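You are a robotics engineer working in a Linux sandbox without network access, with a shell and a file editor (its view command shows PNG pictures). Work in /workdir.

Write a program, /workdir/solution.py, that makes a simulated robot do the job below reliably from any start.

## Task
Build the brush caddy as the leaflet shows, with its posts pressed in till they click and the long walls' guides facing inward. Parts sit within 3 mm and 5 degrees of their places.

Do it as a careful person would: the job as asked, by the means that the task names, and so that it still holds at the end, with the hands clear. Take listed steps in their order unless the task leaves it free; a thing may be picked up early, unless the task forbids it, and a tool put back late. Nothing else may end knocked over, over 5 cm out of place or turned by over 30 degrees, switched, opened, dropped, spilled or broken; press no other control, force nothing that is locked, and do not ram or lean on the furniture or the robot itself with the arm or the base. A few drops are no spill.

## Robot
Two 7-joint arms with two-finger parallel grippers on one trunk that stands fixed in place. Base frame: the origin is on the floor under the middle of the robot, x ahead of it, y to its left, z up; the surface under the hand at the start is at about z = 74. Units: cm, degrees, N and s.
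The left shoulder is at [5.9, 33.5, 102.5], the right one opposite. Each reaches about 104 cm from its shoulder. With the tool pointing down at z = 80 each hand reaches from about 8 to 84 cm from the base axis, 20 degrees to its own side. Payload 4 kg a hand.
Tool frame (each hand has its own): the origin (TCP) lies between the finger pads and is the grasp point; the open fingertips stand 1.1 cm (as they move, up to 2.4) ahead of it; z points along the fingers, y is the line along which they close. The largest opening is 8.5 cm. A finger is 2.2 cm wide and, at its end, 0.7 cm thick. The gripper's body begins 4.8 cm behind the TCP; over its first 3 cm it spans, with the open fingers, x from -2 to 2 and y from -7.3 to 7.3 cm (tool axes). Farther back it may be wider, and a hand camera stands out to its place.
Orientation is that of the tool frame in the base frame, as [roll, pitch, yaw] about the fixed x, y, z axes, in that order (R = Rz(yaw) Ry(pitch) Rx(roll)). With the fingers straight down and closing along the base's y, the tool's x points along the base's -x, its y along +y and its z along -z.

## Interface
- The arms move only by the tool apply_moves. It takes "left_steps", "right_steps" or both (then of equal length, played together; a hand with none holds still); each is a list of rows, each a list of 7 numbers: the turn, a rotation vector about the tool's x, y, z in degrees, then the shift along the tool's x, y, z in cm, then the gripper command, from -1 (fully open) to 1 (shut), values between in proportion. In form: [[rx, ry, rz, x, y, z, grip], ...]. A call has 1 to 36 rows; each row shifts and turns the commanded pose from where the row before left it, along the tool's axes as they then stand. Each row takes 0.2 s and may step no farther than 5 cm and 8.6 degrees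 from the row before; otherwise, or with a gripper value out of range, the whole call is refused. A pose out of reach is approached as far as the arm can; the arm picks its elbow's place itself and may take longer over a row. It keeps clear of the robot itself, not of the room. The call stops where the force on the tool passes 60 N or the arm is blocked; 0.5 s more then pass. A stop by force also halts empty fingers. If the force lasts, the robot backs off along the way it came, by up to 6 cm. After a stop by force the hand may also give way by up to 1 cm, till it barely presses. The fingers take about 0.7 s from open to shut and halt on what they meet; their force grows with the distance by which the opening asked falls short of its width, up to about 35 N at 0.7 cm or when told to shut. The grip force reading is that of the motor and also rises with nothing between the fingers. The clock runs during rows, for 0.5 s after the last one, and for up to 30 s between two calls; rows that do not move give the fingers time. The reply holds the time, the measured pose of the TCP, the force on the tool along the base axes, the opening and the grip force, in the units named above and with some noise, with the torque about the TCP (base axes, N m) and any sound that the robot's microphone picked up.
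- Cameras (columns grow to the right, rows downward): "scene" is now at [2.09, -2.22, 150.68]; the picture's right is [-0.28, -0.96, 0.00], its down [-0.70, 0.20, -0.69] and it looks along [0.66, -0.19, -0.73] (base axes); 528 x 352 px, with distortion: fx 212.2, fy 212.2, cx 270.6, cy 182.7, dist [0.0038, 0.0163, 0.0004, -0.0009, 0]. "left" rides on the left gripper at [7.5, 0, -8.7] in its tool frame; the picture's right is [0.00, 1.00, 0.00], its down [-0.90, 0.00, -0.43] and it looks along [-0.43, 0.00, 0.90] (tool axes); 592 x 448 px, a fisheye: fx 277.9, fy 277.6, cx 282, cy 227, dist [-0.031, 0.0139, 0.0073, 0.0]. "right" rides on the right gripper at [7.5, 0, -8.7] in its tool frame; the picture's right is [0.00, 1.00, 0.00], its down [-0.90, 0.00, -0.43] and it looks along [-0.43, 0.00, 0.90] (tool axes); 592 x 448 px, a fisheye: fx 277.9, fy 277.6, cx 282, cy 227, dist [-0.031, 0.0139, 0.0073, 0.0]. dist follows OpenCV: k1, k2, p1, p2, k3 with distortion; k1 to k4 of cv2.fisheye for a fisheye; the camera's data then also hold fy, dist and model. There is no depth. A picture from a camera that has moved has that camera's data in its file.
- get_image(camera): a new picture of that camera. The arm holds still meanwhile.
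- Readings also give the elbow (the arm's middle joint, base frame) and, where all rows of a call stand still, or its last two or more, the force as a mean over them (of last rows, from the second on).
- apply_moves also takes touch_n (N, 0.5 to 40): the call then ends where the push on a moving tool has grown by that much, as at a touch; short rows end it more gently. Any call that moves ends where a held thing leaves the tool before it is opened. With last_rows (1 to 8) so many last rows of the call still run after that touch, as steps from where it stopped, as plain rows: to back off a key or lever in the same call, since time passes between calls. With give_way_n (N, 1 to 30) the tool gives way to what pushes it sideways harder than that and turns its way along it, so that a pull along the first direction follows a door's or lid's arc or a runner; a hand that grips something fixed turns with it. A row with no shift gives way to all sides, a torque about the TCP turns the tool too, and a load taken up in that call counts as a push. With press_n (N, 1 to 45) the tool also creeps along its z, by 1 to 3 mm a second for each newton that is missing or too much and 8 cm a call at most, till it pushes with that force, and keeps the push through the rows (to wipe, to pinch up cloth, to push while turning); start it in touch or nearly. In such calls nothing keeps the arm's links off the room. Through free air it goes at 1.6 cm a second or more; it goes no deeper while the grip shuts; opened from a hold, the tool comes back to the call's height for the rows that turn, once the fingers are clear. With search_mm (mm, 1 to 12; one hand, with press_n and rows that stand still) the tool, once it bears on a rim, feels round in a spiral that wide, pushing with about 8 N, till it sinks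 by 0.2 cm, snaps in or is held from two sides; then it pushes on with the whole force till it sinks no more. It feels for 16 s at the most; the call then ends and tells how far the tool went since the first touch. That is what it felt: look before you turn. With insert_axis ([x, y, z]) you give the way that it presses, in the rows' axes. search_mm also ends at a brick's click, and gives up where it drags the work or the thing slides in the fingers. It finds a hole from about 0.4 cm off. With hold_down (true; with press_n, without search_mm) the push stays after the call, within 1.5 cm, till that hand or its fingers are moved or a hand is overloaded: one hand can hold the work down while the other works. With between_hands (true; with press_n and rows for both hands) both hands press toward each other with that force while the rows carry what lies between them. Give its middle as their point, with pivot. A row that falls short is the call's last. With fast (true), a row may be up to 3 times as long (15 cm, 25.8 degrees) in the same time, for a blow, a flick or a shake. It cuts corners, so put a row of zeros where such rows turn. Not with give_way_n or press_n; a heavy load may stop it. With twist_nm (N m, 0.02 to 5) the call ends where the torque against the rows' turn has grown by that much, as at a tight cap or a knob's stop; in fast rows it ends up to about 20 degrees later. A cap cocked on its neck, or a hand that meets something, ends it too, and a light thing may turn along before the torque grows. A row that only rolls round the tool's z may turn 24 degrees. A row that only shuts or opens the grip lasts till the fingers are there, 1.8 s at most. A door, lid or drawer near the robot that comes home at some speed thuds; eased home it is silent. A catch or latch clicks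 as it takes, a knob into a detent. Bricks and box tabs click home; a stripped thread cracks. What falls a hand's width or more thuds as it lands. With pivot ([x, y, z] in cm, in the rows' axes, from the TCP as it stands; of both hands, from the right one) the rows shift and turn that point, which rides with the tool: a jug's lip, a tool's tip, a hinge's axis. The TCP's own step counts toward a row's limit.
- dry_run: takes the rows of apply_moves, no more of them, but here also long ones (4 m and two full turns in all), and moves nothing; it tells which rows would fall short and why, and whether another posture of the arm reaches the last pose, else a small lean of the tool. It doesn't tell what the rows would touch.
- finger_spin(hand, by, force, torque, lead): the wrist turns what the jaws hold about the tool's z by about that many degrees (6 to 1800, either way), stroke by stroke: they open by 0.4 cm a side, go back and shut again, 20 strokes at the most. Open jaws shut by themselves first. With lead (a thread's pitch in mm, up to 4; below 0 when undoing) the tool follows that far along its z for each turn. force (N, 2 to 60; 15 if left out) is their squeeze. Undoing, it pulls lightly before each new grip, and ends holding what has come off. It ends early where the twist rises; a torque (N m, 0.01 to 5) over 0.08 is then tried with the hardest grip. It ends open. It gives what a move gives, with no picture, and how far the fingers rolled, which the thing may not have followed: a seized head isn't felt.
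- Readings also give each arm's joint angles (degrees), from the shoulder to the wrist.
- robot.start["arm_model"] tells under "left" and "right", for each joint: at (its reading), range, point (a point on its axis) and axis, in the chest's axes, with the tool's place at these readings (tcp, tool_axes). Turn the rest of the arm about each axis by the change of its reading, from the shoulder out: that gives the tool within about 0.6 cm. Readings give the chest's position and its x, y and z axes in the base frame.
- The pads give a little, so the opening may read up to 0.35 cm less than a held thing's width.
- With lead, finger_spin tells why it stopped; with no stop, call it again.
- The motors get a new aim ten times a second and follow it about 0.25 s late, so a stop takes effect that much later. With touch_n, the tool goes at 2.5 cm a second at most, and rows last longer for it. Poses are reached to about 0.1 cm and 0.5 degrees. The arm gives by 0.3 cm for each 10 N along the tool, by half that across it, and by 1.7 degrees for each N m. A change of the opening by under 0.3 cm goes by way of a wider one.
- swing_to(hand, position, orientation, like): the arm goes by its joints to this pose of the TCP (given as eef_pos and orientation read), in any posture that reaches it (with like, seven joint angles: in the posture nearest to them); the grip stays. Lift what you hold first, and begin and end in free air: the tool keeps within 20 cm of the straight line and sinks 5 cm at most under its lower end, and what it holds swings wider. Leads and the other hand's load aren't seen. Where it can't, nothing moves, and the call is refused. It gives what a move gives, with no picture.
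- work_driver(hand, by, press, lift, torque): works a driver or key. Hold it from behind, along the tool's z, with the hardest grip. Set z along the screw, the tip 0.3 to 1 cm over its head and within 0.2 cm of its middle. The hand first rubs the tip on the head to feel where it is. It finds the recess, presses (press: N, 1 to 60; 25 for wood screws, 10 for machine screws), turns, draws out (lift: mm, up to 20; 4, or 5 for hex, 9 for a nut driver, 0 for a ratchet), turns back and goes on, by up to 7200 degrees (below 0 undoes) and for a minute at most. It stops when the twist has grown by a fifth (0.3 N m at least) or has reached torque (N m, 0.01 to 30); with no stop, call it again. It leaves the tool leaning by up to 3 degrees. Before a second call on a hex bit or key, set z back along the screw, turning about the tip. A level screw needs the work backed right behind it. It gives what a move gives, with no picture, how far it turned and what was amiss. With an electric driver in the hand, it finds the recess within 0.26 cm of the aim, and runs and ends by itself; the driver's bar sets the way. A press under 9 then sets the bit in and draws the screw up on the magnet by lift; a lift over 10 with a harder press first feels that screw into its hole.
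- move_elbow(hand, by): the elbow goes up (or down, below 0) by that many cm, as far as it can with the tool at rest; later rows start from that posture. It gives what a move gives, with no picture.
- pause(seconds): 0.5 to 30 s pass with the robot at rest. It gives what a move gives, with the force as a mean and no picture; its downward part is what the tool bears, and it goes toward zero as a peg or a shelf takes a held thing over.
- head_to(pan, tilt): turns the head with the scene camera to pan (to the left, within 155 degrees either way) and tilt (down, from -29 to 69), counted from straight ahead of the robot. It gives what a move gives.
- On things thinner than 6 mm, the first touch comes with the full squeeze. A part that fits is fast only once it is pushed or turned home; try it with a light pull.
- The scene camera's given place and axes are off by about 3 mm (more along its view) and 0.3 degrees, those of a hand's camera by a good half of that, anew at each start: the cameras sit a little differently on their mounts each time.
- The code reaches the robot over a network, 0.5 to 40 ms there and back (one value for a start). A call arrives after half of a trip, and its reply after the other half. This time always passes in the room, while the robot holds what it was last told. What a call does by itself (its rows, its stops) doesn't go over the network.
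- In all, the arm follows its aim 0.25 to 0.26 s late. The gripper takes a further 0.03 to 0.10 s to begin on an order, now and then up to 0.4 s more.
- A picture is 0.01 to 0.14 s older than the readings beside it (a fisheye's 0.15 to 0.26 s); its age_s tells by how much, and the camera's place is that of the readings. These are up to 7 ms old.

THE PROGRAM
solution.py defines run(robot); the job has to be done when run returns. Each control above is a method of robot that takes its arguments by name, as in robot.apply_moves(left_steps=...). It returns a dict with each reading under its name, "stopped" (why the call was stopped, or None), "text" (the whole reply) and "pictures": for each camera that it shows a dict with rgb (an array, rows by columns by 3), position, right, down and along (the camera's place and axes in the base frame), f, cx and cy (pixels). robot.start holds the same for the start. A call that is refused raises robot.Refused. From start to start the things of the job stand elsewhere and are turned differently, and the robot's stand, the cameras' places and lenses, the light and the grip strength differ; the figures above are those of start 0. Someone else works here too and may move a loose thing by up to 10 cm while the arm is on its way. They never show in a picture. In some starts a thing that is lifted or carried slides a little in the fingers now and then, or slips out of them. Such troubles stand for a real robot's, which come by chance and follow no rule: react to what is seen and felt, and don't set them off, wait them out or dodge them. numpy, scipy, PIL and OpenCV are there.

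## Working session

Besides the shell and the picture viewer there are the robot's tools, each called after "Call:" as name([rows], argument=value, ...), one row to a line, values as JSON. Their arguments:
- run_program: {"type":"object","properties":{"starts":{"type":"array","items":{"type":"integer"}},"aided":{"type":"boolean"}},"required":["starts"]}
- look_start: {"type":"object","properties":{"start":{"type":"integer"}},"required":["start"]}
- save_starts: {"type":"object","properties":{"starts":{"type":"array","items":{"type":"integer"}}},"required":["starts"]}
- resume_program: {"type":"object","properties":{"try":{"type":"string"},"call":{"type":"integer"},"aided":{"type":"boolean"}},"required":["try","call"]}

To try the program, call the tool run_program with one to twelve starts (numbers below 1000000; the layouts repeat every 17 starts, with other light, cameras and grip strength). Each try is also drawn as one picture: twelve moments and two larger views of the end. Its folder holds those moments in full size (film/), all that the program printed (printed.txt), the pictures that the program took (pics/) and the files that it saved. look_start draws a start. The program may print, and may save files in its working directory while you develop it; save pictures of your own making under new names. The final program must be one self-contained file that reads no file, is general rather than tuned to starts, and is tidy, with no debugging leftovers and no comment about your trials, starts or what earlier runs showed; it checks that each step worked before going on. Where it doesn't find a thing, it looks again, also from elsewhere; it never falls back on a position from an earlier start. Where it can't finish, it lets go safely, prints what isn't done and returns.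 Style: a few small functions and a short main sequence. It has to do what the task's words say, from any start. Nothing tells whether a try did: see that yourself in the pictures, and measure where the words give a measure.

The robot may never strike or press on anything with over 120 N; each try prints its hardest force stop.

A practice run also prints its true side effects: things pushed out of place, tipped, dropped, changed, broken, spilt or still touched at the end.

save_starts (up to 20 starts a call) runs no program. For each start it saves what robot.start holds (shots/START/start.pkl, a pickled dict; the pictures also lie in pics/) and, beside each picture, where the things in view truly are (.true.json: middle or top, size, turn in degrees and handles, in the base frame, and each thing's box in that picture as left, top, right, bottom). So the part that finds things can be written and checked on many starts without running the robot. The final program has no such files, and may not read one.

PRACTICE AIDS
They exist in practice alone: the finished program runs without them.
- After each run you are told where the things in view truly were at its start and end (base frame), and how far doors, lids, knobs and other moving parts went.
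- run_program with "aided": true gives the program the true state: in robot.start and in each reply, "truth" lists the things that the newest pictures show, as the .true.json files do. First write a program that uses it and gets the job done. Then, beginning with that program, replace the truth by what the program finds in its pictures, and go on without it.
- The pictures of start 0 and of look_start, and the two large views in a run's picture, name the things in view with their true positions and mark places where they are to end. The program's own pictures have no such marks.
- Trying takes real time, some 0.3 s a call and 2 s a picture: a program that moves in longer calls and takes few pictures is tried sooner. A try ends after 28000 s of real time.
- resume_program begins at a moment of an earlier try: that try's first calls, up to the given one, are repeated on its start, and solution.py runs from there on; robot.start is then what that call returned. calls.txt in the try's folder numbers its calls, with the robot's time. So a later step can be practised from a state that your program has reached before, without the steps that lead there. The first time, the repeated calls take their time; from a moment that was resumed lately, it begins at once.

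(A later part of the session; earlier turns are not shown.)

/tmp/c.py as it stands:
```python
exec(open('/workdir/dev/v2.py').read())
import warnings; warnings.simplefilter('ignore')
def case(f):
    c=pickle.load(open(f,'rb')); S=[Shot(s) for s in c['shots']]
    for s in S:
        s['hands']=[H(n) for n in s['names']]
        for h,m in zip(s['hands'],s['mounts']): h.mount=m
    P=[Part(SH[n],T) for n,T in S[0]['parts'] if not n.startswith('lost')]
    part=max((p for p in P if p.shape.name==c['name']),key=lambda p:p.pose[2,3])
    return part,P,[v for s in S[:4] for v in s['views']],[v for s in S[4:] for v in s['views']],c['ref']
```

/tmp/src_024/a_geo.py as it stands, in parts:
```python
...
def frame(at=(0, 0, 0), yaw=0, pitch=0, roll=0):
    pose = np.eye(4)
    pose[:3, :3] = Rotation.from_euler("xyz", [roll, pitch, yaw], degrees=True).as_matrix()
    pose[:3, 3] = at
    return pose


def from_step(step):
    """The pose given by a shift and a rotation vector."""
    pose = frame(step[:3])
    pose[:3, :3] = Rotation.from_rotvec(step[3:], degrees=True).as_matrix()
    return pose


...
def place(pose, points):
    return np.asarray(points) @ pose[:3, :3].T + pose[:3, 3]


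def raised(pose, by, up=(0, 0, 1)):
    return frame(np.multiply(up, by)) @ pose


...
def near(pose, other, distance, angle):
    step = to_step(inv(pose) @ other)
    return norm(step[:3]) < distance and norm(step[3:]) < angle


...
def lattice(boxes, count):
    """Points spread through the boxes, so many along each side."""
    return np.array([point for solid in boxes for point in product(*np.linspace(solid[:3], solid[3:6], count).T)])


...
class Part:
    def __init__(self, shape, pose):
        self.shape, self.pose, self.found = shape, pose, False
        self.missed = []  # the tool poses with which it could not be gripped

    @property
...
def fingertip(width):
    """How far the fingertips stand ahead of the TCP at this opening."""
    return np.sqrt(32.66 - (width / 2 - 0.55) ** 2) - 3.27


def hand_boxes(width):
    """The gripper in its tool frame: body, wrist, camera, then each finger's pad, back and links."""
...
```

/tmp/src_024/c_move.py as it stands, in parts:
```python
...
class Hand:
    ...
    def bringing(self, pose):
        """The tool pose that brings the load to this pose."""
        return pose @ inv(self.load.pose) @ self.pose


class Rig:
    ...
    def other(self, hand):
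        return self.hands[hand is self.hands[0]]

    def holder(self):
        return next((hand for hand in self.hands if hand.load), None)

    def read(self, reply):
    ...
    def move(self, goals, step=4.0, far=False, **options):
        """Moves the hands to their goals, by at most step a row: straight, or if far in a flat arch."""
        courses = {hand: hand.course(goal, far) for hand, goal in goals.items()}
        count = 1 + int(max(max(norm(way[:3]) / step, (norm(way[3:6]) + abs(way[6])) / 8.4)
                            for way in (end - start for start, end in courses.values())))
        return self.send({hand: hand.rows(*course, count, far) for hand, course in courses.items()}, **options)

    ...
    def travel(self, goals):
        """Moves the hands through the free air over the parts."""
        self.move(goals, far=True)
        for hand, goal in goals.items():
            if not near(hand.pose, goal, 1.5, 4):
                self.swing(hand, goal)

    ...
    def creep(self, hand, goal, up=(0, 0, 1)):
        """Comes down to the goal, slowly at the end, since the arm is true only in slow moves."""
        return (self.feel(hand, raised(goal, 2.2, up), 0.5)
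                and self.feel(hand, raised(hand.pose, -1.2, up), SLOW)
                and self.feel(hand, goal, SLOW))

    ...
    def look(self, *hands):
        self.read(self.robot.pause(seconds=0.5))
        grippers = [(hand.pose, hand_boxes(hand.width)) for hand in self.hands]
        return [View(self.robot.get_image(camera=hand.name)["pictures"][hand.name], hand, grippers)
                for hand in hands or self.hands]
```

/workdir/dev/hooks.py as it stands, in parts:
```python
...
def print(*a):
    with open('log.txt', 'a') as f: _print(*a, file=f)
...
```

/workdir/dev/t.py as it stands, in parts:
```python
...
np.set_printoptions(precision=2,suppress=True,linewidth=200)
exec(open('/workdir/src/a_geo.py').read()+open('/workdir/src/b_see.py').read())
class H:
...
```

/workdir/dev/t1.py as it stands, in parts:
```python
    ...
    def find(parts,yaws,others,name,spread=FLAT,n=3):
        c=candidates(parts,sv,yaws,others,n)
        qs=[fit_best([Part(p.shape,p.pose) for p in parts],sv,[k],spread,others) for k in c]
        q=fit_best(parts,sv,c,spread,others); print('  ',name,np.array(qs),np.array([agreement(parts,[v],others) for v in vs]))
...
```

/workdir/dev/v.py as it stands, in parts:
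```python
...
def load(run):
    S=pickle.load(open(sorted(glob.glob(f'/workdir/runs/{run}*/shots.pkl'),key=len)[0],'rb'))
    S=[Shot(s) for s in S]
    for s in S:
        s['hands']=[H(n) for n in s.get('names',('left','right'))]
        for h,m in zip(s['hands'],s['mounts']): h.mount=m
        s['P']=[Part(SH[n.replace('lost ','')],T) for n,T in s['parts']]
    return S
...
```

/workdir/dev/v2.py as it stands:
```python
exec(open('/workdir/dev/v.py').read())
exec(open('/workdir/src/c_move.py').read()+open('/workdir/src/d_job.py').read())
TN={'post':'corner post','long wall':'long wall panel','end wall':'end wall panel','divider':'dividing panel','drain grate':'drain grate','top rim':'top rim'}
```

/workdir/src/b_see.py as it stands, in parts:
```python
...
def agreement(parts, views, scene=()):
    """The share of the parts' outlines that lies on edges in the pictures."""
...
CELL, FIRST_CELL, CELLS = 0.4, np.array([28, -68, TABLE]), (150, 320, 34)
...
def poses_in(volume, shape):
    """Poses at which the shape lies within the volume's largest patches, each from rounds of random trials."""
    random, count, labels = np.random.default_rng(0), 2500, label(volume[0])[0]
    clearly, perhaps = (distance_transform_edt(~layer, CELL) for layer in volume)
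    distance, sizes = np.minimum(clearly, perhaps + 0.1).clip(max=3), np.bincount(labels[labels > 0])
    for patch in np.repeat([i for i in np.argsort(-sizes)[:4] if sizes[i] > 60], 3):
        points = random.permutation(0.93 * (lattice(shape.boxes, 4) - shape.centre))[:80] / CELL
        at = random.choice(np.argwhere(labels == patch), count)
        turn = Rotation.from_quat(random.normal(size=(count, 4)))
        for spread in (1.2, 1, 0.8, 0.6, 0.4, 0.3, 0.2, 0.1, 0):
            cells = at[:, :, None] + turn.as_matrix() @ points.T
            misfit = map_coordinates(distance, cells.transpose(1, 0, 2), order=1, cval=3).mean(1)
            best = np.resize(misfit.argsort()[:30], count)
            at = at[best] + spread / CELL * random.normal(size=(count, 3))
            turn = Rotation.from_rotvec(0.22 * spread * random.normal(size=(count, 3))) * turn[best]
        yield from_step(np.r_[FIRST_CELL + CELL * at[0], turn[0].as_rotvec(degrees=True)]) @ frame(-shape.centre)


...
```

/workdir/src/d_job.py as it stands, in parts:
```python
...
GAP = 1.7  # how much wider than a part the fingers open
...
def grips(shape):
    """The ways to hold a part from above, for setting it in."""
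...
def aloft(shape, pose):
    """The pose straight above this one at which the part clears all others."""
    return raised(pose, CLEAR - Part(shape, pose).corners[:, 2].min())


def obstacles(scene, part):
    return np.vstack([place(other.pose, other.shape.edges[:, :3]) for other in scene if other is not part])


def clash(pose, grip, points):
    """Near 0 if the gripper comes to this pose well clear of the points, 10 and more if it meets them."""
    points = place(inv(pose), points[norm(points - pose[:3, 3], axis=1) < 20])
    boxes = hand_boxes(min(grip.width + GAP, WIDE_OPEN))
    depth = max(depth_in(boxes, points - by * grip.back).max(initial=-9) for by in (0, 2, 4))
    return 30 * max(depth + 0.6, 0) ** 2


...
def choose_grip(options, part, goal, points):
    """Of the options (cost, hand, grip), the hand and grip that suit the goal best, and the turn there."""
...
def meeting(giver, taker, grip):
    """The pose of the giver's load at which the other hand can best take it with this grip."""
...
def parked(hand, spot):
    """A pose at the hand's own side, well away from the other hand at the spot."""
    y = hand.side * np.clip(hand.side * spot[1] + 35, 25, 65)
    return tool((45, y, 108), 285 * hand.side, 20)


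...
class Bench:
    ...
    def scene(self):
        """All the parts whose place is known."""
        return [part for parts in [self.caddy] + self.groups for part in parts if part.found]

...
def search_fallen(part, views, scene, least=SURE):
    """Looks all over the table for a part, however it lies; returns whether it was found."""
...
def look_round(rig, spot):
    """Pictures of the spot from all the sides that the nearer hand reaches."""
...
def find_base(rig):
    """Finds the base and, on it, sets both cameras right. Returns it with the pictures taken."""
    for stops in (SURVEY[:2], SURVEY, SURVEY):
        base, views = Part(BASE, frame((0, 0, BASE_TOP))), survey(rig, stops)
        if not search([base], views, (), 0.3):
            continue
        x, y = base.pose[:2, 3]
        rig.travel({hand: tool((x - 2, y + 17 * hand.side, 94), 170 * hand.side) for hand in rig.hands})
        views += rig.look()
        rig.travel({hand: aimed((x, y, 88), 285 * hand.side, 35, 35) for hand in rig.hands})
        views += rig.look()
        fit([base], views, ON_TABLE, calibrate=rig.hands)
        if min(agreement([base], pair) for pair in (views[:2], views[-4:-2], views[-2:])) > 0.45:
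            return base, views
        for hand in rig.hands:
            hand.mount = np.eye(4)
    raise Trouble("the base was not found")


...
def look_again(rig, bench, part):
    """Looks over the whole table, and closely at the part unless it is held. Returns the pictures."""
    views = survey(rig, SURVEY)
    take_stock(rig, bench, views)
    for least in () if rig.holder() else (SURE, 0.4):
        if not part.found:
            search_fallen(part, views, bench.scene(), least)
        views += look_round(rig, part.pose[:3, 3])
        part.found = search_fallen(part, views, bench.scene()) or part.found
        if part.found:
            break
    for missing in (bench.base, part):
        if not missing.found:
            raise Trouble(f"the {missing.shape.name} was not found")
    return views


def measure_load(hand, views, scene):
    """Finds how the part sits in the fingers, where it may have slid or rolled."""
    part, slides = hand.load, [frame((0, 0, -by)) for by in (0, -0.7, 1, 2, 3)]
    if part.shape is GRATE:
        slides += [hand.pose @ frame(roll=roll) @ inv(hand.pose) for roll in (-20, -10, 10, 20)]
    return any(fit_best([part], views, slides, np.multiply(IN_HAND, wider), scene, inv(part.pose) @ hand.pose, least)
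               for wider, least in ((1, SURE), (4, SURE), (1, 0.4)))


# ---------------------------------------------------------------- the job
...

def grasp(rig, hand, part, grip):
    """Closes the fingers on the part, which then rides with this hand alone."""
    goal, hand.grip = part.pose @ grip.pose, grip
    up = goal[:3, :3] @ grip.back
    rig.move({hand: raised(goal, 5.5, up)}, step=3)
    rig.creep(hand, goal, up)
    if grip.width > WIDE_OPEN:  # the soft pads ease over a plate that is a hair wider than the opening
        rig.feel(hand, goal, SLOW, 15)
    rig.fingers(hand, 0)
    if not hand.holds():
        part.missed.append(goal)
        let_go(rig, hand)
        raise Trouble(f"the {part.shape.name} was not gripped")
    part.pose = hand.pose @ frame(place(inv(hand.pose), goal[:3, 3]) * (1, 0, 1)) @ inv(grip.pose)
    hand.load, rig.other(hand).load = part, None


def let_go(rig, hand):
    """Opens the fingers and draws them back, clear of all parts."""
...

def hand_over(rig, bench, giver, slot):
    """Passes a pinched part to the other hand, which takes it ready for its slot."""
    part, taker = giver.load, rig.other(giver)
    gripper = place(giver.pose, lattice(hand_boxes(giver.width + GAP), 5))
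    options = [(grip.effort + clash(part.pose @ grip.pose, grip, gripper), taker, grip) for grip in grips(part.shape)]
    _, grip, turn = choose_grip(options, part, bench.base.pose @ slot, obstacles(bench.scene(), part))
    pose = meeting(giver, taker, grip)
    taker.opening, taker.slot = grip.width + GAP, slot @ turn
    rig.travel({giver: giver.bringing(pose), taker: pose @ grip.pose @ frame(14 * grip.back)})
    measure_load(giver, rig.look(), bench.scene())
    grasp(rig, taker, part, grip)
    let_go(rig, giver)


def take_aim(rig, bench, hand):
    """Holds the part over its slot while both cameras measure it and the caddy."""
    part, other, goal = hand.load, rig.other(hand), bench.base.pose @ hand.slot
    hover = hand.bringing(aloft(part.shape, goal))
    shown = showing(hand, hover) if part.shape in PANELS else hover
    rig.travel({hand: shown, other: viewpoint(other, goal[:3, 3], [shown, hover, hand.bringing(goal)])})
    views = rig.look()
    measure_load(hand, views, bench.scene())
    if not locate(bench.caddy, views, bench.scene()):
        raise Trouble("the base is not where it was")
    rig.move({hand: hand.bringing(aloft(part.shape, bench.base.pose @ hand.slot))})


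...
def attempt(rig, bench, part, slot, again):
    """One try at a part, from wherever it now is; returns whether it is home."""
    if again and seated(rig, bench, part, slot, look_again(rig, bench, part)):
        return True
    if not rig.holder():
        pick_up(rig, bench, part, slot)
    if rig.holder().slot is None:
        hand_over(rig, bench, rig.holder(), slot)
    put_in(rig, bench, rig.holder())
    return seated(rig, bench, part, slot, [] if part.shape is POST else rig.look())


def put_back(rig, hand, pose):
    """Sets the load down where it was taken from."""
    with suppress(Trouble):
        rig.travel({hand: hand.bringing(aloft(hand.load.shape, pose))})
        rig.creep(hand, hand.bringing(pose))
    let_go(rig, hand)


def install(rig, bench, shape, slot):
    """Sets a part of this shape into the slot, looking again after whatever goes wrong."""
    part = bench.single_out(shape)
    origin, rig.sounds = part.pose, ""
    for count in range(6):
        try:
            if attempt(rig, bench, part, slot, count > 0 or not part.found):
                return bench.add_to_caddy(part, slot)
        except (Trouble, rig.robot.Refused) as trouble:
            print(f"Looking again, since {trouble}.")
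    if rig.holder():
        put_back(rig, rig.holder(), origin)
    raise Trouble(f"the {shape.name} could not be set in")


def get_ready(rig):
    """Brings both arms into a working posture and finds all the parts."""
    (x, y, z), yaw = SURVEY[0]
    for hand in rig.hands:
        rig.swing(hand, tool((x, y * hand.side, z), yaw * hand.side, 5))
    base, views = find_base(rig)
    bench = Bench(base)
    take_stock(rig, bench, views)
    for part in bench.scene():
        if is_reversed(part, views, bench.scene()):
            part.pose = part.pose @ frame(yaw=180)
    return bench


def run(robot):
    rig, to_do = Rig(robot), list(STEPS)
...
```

View /tmp/o.png

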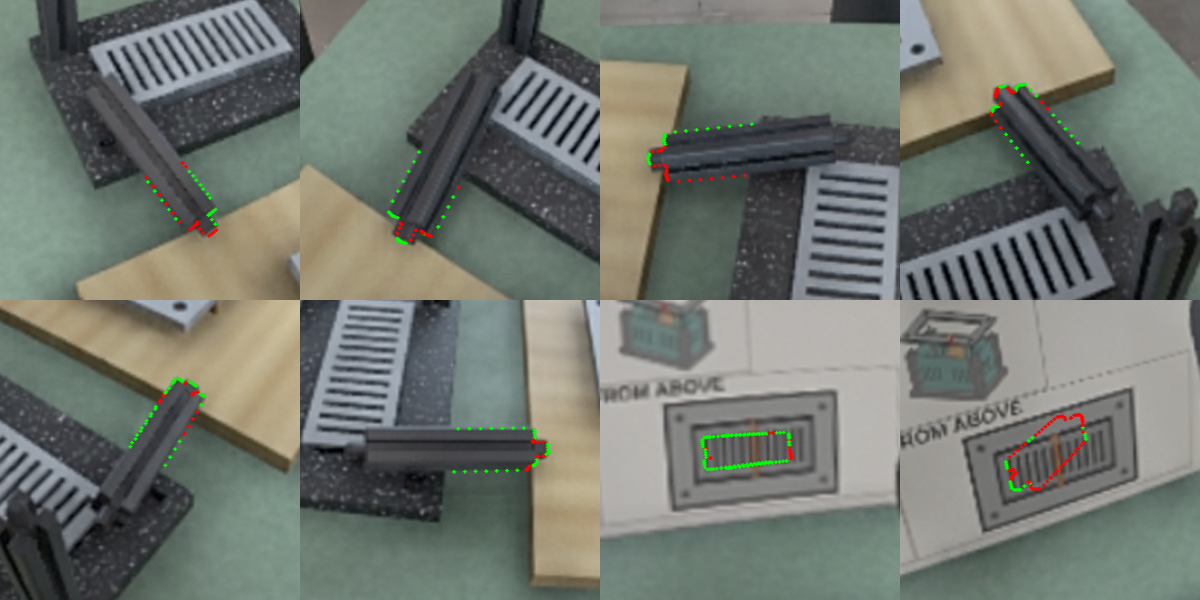

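```bash
cd /workdir && python3 - <<'E'
s=open('src/b_see.py').read()
s=s.replace("if sizes[i] > 60], 3):","if sizes[i] > 60], 2):")
s=s.replace('''        yield from_step(np.r_[FIRST_CELL + CELL * at[0], turn[0].as_rotvec(degrees=True)]) @ frame(-shape.centre)
''','''        pose = from_step(np.r_[FIRST_CELL + CELL * at[0], turn[0].as_rotvec(degrees=True)])
        yield from (pose @ frame(roll=roll) @ frame(-shape.centre) for roll in (0, 180))
''')
open('src/b_see.py','w').write(s)

s=open('src/a_geo.py').read()
s=s.replace('''        self.missed = []  # the tool poses with which it could not be gripped
''','''        self.rest = pose  # where it was last picked up
        self.missed = []  # the tool poses with which it could not be gripped
''')
open('src/a_geo.py','w').write(s)

s=open('src/d_job.py').read()
old=s[s.index("    for least in () if rig.holder()"):s.index("    for missing in (bench.base, part):")]
new='''    if not rig.holder():
        views += look_round(rig, part.pose[:3, 3])
        if not part.found and search_fallen(part, views, bench.scene(), 0.4):
            views += look_round(rig, part.pose[:3, 3])
        part.found = search_fallen(part, views, bench.scene()) or part.found
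'''
s=s.replace(old,new)
s=s.replace('''    """Finds how the part sits in the fingers, where it may have slid or rolled."""''','''    """Finds how the part sits in the fingers, where it may have slid, rolled or swung."""''')
s=s.replace('''for roll in (-20, -10, 10, 20)]
''','''for roll in (-20, -10, 10, 20)]
    if hand.slot is None:
        pinch = hand.pose @ frame((0, 0, fingertip(hand.width) - 0.8))
        slides += [pinch @ frame(pitch=pitch) @ inv(pinch) for pitch in range(-105, 106, 14)]
''')
old=s[s.index("def hand_over("):s.index("def take_aim(")]
new='''def put_back(rig, hand, pose):
    """Sets the load, if there still is one, down where it was taken from."""
    if hand.load:
        with suppress(Trouble):
            rig.travel({hand: hand.bringing(aloft(hand.load.shape, pose)),
                        rig.other(hand): parked(rig.other(hand), pose[:3, 3])})
            rig.creep(hand, hand.bringing(pose))
        let_go(rig, hand)


def meet(rig, bench, giver, slot):
    """Brings the other hand before the giver's load; returns the grip with which it is to take it."""
    part, taker = giver.load, rig.other(giver)
    gripper = place(giver.pose, lattice(hand_boxes(giver.width + GAP), 5))
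    options = [(grip.effort + clash(part.pose @ grip.pose, grip, gripper), taker, grip) for grip in grips(part.shape)]
    _, grip, turn = choose_grip(options, part, bench.base.pose @ slot, obstacles(bench.scene(), part))
    pose = meeting(giver, taker, grip)
    taker.opening, taker.slot = grip.width + GAP, slot @ turn
    rig.travel({giver: giver.bringing(pose), taker: pose @ grip.pose @ frame(14 * grip.back)})
    return grip


def hand_over(rig, bench, giver, slot):
    """Passes a pinched part to the other hand, which takes it ready for its slot."""
    part = giver.load
    for _ in range(3):
        grip, expected = meet(rig, bench, giver, slot), part.pose
        measure_load(giver, rig.look(), bench.scene())
        if near(part.pose, expected, 3, 12):
            break
    try:
        grasp(rig, rig.other(giver), part, grip)
        let_go(rig, giver)
    finally:
        put_back(rig, giver, part.rest)


'''
s=s.replace(old,new)
i=s.rindex("def put_back("); s=s[:i]+s[s.index("def install("):]
s=s.replace('''    if rig.holder():
        put_back(rig, rig.holder(), origin)
''','''    for hand in rig.hands:
        put_back(rig, hand, origin)
''')
s=s.replace('''    grasp(rig, hand, part, grip)
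    rig.move({hand: raised(hand.pose, 2.5)}, step=1)
''','''    part.rest = part.pose
    grasp(rig, hand, part, grip)
    rig.move({hand: raised(hand.pose, 2.5)}, step=1)
''')
open('src/d_job.py','w').write(s)
E
cat > /tmp/k.py <<'E'
exec(open('/tmp/c.py').read())
for f in sorted(glob.glob('/tmp/cases/*'+sys.argv[2]+'*'))[int(sys.argv[1])::2]:
    g,P,V,W,ref=case(f); t=time.time()
    a=search_fallen(g,V+W,P); print(os.path.basename(f)[:-4],len(W),a,round(agreement([g],V+W,P),2),np.round(st(g.pose),1),round(time.time()-t),'|',re.sub(' +',' ',ref[ref.find(' T' if ' T' in ref else ' F'):]),flush=True)
E
sed -i 's/^import warnings/import re,warnings/' /tmp/c.py
(OMP_NUM_THREADS=1 python3 /tmp/k.py 0 '' > /tmp/k0.txt 2>&1 & OMP_NUM_THREADS=1 python3 /tmp/k.py 1 '' > /tmp/k1.txt 2>&1; wait); sort /tmp/k0.txt /tmp/k1.txt | sed 's/  */ /g; s/start//'
```

```text
Still running in the background as job /tmp/bash_jobs.1000/b44a42a8ade0 (pid 7006).
```

```bash
cat /tmp/bash_jobs.1000/b44a42a8ade0/rc 2>/dev/null; wc -l /tmp/k0.txt /tmp/k1.txt; cat /tmp/k0.txt /tmp/k1.txt | cut -c1-260
```

```text
  16 /tmp/k0.txt
  13 /tmp/k1.txt
  29 total
023_start13_005_draingrate 5 True 0.93 [ 57.2  -8.9  76.5 -20.2   0.1 -19.1] 33 |  True 0.93 [ 57.24 -8.91 76.49 -20.16 0.06 -19.09] 32.0
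023_start13_084_longwall 4 True 0.88 [64.  32.  74.6 -3.8 -0.1 90. ] 21 |  True 0.88 [64.02 32.04 74.6 -3.84 -0.07 90.01] 16.8
023_start13_217_endwall 6 True 0.94 [45.3 12.  75.  83.6 14.1 76.6] 29 |  True 0.97 [45.28 12.01 74.97 83.52 14.01 76.52] 23.6
023_start16_005_draingrate 6 False 0.09 [ 54.2  -3.5  93.6   9.3   8.2 -12.8] 33 |  False 0.41 [ 55.43 -9.75 75.02 -158.21 0.05 2.68] 27.9
023_start16_105_post 6 False 0.05 [57.9 12.  81.6 -0.   0.1 97. ] 70 |  True 0.66 [ 57.93 13.21 76.59 -88.93 -1.17 44.25] 56.3
023_start16_133_longwall 6 True 0.86 [  51.5   18.5   74.1  -43.9    0.2 -172.5] 24 |  True 0.78 [ 52.22 12.58 80.25 136.12 0.18 -172.46] 24.1
023_start16_309_endwall 4 True 0.97 [ 59.5   0.2  74.9 -62.2  -0.4  98.1] 34 |  True 0.97 [ 59.47 0.18 74.87 -62.18 -0.38 98.07] 33.0
023_start5_005_draingrate 6 True 0.94 [ 49.7  -5.7  77.4   0.4  -0.  -36.5] 27 |  True 0.94 [ 49.66 -5.65 77.36 0.37 -0.03 -36.54] 26.6
023_start5_051_longwall 6 True 0.96 [ 54.4  18.5  77.  106.6  -3.6  15.9] 33 |  True 0.96 [ 54.45 18.47 77.04 106.63 -3.65 15.86] 28.2
023_start5_136_endwall 6 True 0.95 [ 51.5   6.9  76.  -99.6   6.2  52.9] 39 |  True 0.95 [ 51.52 6.92 76.02 -99.64 6.17 52.93] 24.0
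023_start7_005_draingrate 6 True 0.82 [ 54.1 -24.8  74.8 159.2  -0.1   1.1] 30 |  True 0.74 [ 54.11 -24.84 74.9 158.19 0.09 1.04] 28.2
023_start7_055_longwall 6 True 0.9 [ 50.7  23.5  75.9 -16.6  -0.1  82.1] 30 |  True 0.75 [ 50.66 23.49 75.85 16.32 0.08 -97.92] 23.6
023_start7_133_endwall 6 True 0.96 [48.  22.9 76.1 90.7 -0.2 90.2] 31 |  True 0.96 [ 48.03 22.87 76.06 -90.7 0.2 -89.76] 23.9
024_start37_037_endwall 6 True 0.95 [56.8 22.1 76.1 90.9 -0.  89.8] 27 |  True 0.94 [56.78 22.15 76.01 90.3 -0.3 89.76] 16.3
024_start38_054_toprim 6 True 0.71 [ 59.6 -26.4  77.4   0.2  -0.  -84.5] 19 |  True 0.71 [ 59.58 -26.41 77.39 0.18 -0.03 -84.46] 18.8
024_start41_005_draingrate 6 True 0.95 [ 49.6 -14.8  77.4   0.3   0.  -55.6] 43 |  True 0.95 [ 49.62 -14.84 77.36 0.29 0.04 -55.61] 25.2
023_start13_028_post 8 True 0.65 [  70.6  -24.7   76.8 -102.6    1.3  -79.8] 117 |  True 0.87 [ 70.57 -24.7 76.77 176.5 77.53 -173.05] 39.1
023_start13_125_longwall 4 True 0.91 [64.  32.1 74.6 -4.1  0.1 89.9] 26 |  True 0.78 [ 64.14 11.54 77.69 114.61 -0.57 179.44] 12.5
023_start13_290_toprim 6 True 0.76 [  58.5  -19.    77.     7.    -0.1 -108.4] 32 |  True 0.76 [ 58.49 -18.98 77.04 6.97 -0.09 -108.41] 34.6
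023_start16_067_post 2 False 0.07 [52.1 -3.7 88.6 -0.2  0.   6.9] 31 |  False 0.35 [ 80.96 -30.15 75.45 -52.14 20.99 71.07] 30.2
023_start16_118_post 6 True 0.58 [  58.    12.3   84.4  180.     0.6 -154.4] 70 |  True 0.78 [58.07 12.21 75.71 -0.03 -0.44 7.3 ] 38.2
023_start16_189_longwall 4 True 0.87 [  52.6   10.9   76.4 -104.1    0.2    2.6] 23 |  True 0.71 [ 59.92 10.23 82.42 165.69 0.14 95.43] 20.0
023_start16_376_toprim 6 True 0.89 [ 49.6  -1.1  80.3  29.7  23.  -82.6] 24 |  True 0.89 [ 49.6 -1.15 80.29 29.68 23.04 -82.57] 19.3
023_start5_028_post 6 True 0.92 [ 48.3 -12.2  75.   90.2  -0.1 -70.3] 65 |  True 0.89 [ 48.26 -12.18 74.97 -90.26 0.06 109.69] 54.7
023_start5_066_longwall 6 False 0.01 [ 58.5  14.3  91.   -0.1   0.2 101. ] 32 |  True 0.94 [54.61 27.59 76.56 89.97 0.03 93.05] 26.3
023_start5_185_toprim 6 True 0.8 [ 56.7 -30.2  77.4   0.1   0.1 -71.3] 27 |  True 0.8 [ 56.65 -30.23 77.37 0.07 0.12 -71.3 ] 19.7
023_start7_032_post 6 True 0.93 [ 41.2  -9.   75.  110.   89.1  20.8] 61 |  True 0.93 [ 41.16 -8.97 75. 109.86 89.05 20.68] 48.3
023_start7_103_longwall 4 True 0.92 [55.5  0.9 75.8  0.1 -0.9 89.2] 29 |  True 0.92 [55.48 0.87 75.77 0.06 -0.92 89.2 ] 16.7
023_start7_170_toprim 5 True 0.74 [ 50.8 -39.7  77.4  -0.1   0.1 -92.7] 23 |  True 0.74 [ 50.79 -39.71 77.41 -0.07 0.14 -92.7 ] 10.5
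```

```bash
cd /workdir; wc -l src/*.py; cat src/a_geo.py; cat dev/build.py
```

```text
  183 src/a_geo.py
  286 src/b_see.py
  164 src/c_move.py
  495 src/d_job.py
 1128 total
"""Builds the brush caddy: grate, posts, long walls, end walls, divider, rim.

Poses are 4x4 matrices in the robot's base frame (cm, degrees). Parts are found by colour and
measured by fitting their outlines to the hand cameras' pictures. One hand carries a part while
the other looks on from the side.
"""
from collections import namedtuple
from contextlib import suppress
from itertools import product

import cv2
import numpy as np
from numpy.linalg import inv, norm
from scipy.ndimage import distance_transform_edt, gaussian_filter1d, label, map_coordinates
from scipy.spatial.transform import Rotation

TABLE = 74.0
BOARDS = 76.0  # upright parts are hidden below this height, in the rack, the block or the base
SIGNS = (1, -1)


class Trouble(Exception):
    """A step has not worked."""


# ---------------------------------------------------------------- geometry

def frame(at=(0, 0, 0), yaw=0, pitch=0, roll=0):
    pose = np.eye(4)
    pose[:3, :3] = Rotation.from_euler("xyz", [roll, pitch, yaw], degrees=True).as_matrix()
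    pose[:3, 3] = at
    return pose


def from_step(step):
    """The pose given by a shift and a rotation vector."""
    pose = frame(step[:3])
    pose[:3, :3] = Rotation.from_rotvec(step[3:], degrees=True).as_matrix()
    return pose


def to_step(pose):
    return np.r_[pose[:3, 3], Rotation.from_matrix(pose[:3, :3]).as_rotvec(degrees=True)]


def place(pose, points):
    return np.asarray(points) @ pose[:3, :3].T + pose[:3, 3]


def raised(pose, by, up=(0, 0, 1)):
    return frame(np.multiply(up, by)) @ pose


def heading(pose):
    return np.degrees(np.arctan2(-pose[0, 1], pose[1, 1]))


def near(pose, other, distance, angle):
    step = to_step(inv(pose) @ other)
    return norm(step[:3]) < distance and norm(step[3:]) < angle


def unit(vectors):
    return vectors / (norm(vectors, axis=-1, keepdims=True) + 1e-12)


def box(x, y, z, rounding=0.05):
    """A box as a row: low corner, high corner, radius of its edges. A number n means -n to n."""
    spans = np.array([(-s, s) if np.isscalar(s) else sorted(s) for s in (x, y, z)])
    return np.r_[spans[:, 0], spans[:, 1], rounding]


def lattice(boxes, count):
    """Points spread through the boxes, so many along each side."""
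    return np.array([point for solid in boxes for point in product(*np.linspace(solid[:3], solid[3:6], count).T)])


def depth_in(boxes, points):
    """How deep each point lies in the boxes (below 0: how far outside)."""
    points = points[:, None]
    return np.minimum(points - boxes[:, :3], boxes[:, 3:6] - points).min(2).max(1)


def crossed(boxes, points, eye, margin, behind=0.0):
    """Whether the line of sight from each point to the eye passes through a box."""
    margin = np.reshape(margin, (-1, 1))
    ray = (eye - points)[:, None] + 1e-9
    low = (boxes[:, :3] - margin - points[:, None]) / ray
    high = (boxes[:, 3:6] + margin - points[:, None]) / ray
    enter, leave = np.minimum(low, high).max(2), np.maximum(low, high).min(2)
    return ((enter < leave) & (leave > -behind) & (enter < 0.92)).any(1)


# ---------------------------------------------------------------- the kit

def box_edges(solid):
    """Points on a box's edges, as rows: point, the normals of the two faces there, radius."""
    low, high, axes = solid[:3], solid[3:6], np.eye(3)
    for (along, a, b), sa, sb in product([(0, 1, 2), (1, 0, 2), (2, 0, 1)], SIGNS, SIGNS):
        count = round(4.5 * np.sqrt((high - low)[along]))
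        for share in (np.arange(count) + 1) / (count + 1):
            point = (low + high + (sa * axes[a] + sb * axes[b] + (2 * share - 1) * axes[along])
                     * (high - low)) / 2
            yield np.r_[point, sa * axes[a], sb * axes[b], solid[6]]


class Shape:
    """Boxes of one colour, and the lips of openings in their top or underside (point, way into the opening)."""

    def __init__(self, name, colour, boxes, lips=()):
        self.name, self.colour, self.boxes = name, colour, np.array(boxes)
        self.centre = (self.boxes[:, :3].min(0) + self.boxes[:, 3:6].max(0)) / 2
        self.upright = self.centre[2] > 0
        edges = np.array([edge for solid in self.boxes for edge in box_edges(solid)])
        point, a, b = edges[:, :3], edges[:, 3:6], edges[:, 6:9]
        joint = np.maximum(depth_in(self.boxes, point + 0.02 * (a - b)),
                           depth_in(self.boxes, point + 0.02 * (b - a))) > 0
        lips = np.reshape([np.r_[at, 0, 0, -1 if at[2] else 1, way, 0, 0] for at, way in lips], (-1, 10))
        self.edges = np.vstack([edges[~joint], lips])
        self.is_lip = np.arange(len(self.edges)) >= (~joint).sum()


CORNERS = [(7.4 * sx, 3.9 * sy, 0) for sx, sy in product(SIGNS, SIGNS)]
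AROUND = [np.array([np.cos(a), np.sin(a)]) for a in np.arange(8) * np.pi / 4]

# The origin is in the middle of the top for flat parts, and of the foot for upright ones.
BASE = Shape("base", "dark", [box(9, 5.5, (-1.35, 0), 0.08)])
GRATE = Shape("drain grate", "grey",
              [box(5.95, 2.45, (-0.4, 0))] + [box(5.95, (2.05 * s, 2.45 * s), (-1.8, 0)) for s in SIGNS],
              [((0.9 * i - 4.95 + 0.22 * s, y, z), (-s, 0))
               for i, s, y, z in product(range(12), SIGNS, (-1.2, 0, 1.2), (0, -0.4))]
              + [((0.9 * i - 4.95, 1.8 * s, 0), (0, -s)) for i, s in product(range(12), SIGNS)])
POST = Shape("post", "dark",
             [box((0.3 * sx, sx), (0.3 * sy, sy), (0, 9), 0.16) for sx, sy in product(SIGNS, SIGNS)]
             + [box(0.5, 0.5, (-1, 9)), box(0.38, 0.38, (8, 10), 0.37)])
LONG_WALL = Shape("long wall", "teal", [box(6.8, 0.2, (0, 8.6))]
                  + [box((0.3 * s, 0.55 * s), (0, 0.7), (1.3, 8.5)) for s in SIGNS])
END_WALL = Shape("end wall", "teal", [box(3.3, 0.2, (0, 8.6))])
DIVIDER = Shape("divider", "orange", [box(3.6, 0.2, (0, 7.7))])
RIM = Shape("top rim", "grey",
            [box(8.6, (3.1 * s, 5.1 * s), (-0.8, 0)) for s in SIGNS]
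            + [box((6.4 * s, 8.6 * s), 5.1, (-0.8, 0)) for s in SIGNS],
            [(np.add(corner, np.r_[0.48 * way, 0]), -way) for corner, way in product(CORNERS, AROUND)])


class Part:
    def __init__(self, shape, pose):
        self.shape, self.pose, self.found = shape, pose, False
        self.rest = pose  # where it was last picked up
        self.missed = []  # the tool poses with which it could not be gripped

    @property
    def corners(self):
        return place(self.pose, lattice(self.shape.boxes, 2))

    @property
    def stands(self):
        return self.shape.upright and self.pose[2, 2] > 0.9


def middle(parts):
    return np.mean([part.pose[:3, 3] for part in parts], 0) * (1, 1, 0)


def shift_all(parts, change):
    for part in parts:
        part.pose = change @ part.pose


def fingertip(width):
    """How far the fingertips stand ahead of the TCP at this opening."""
    return np.sqrt(32.66 - (width / 2 - 0.55) ** 2) - 3.27


def hand_boxes(width):
    """The gripper in its tool frame: body, wrist, camera, then each finger's pad, back and links."""
    tip, half = fingertip(width), width / 2
    boxes = [box(2, 4.3, (-8, -4.8)), box(4.5, 4.5, (-31, -8)), box((4, 9.5), 2, (-13, -9.2))]
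    for s in SIGNS:
        boxes += [box(1.1, (s * half, s * (half + 0.75)), (tip - 3.8, tip)),
                  box(0.8, (s * half, s * (half + 1.35)), (tip - 3.8, tip - 0.5)),
                  box(1.9, (s * half, s * (half + 3.1)), (-7, tip - 3.5))]
    return np.array(boxes)
import sys,glob,base64
s=''.join(open(f).read() for f in sorted(glob.glob('/workdir/src/*.py')))
a=dict(x.split('=') for x in sys.argv[1:] if '=' in x)
if 'final' not in sys.argv:
    s+=open('/workdir/dev/hooks.py').read()
    s+=f"\n_CALL={a.get('call',0)}\n_STOP={a.get('stop',99)}\n_STATE={base64.b64encode(open(a['state'],'rb').read()) if 'state' in a else None!r}\n"
    if 'extra' in a: s+=open(a['extra']).read()
compile(s,'solution.py','exec'); open('/workdir/solution.py','w').write(s); print(len(s.split('\n')),'lines')
```

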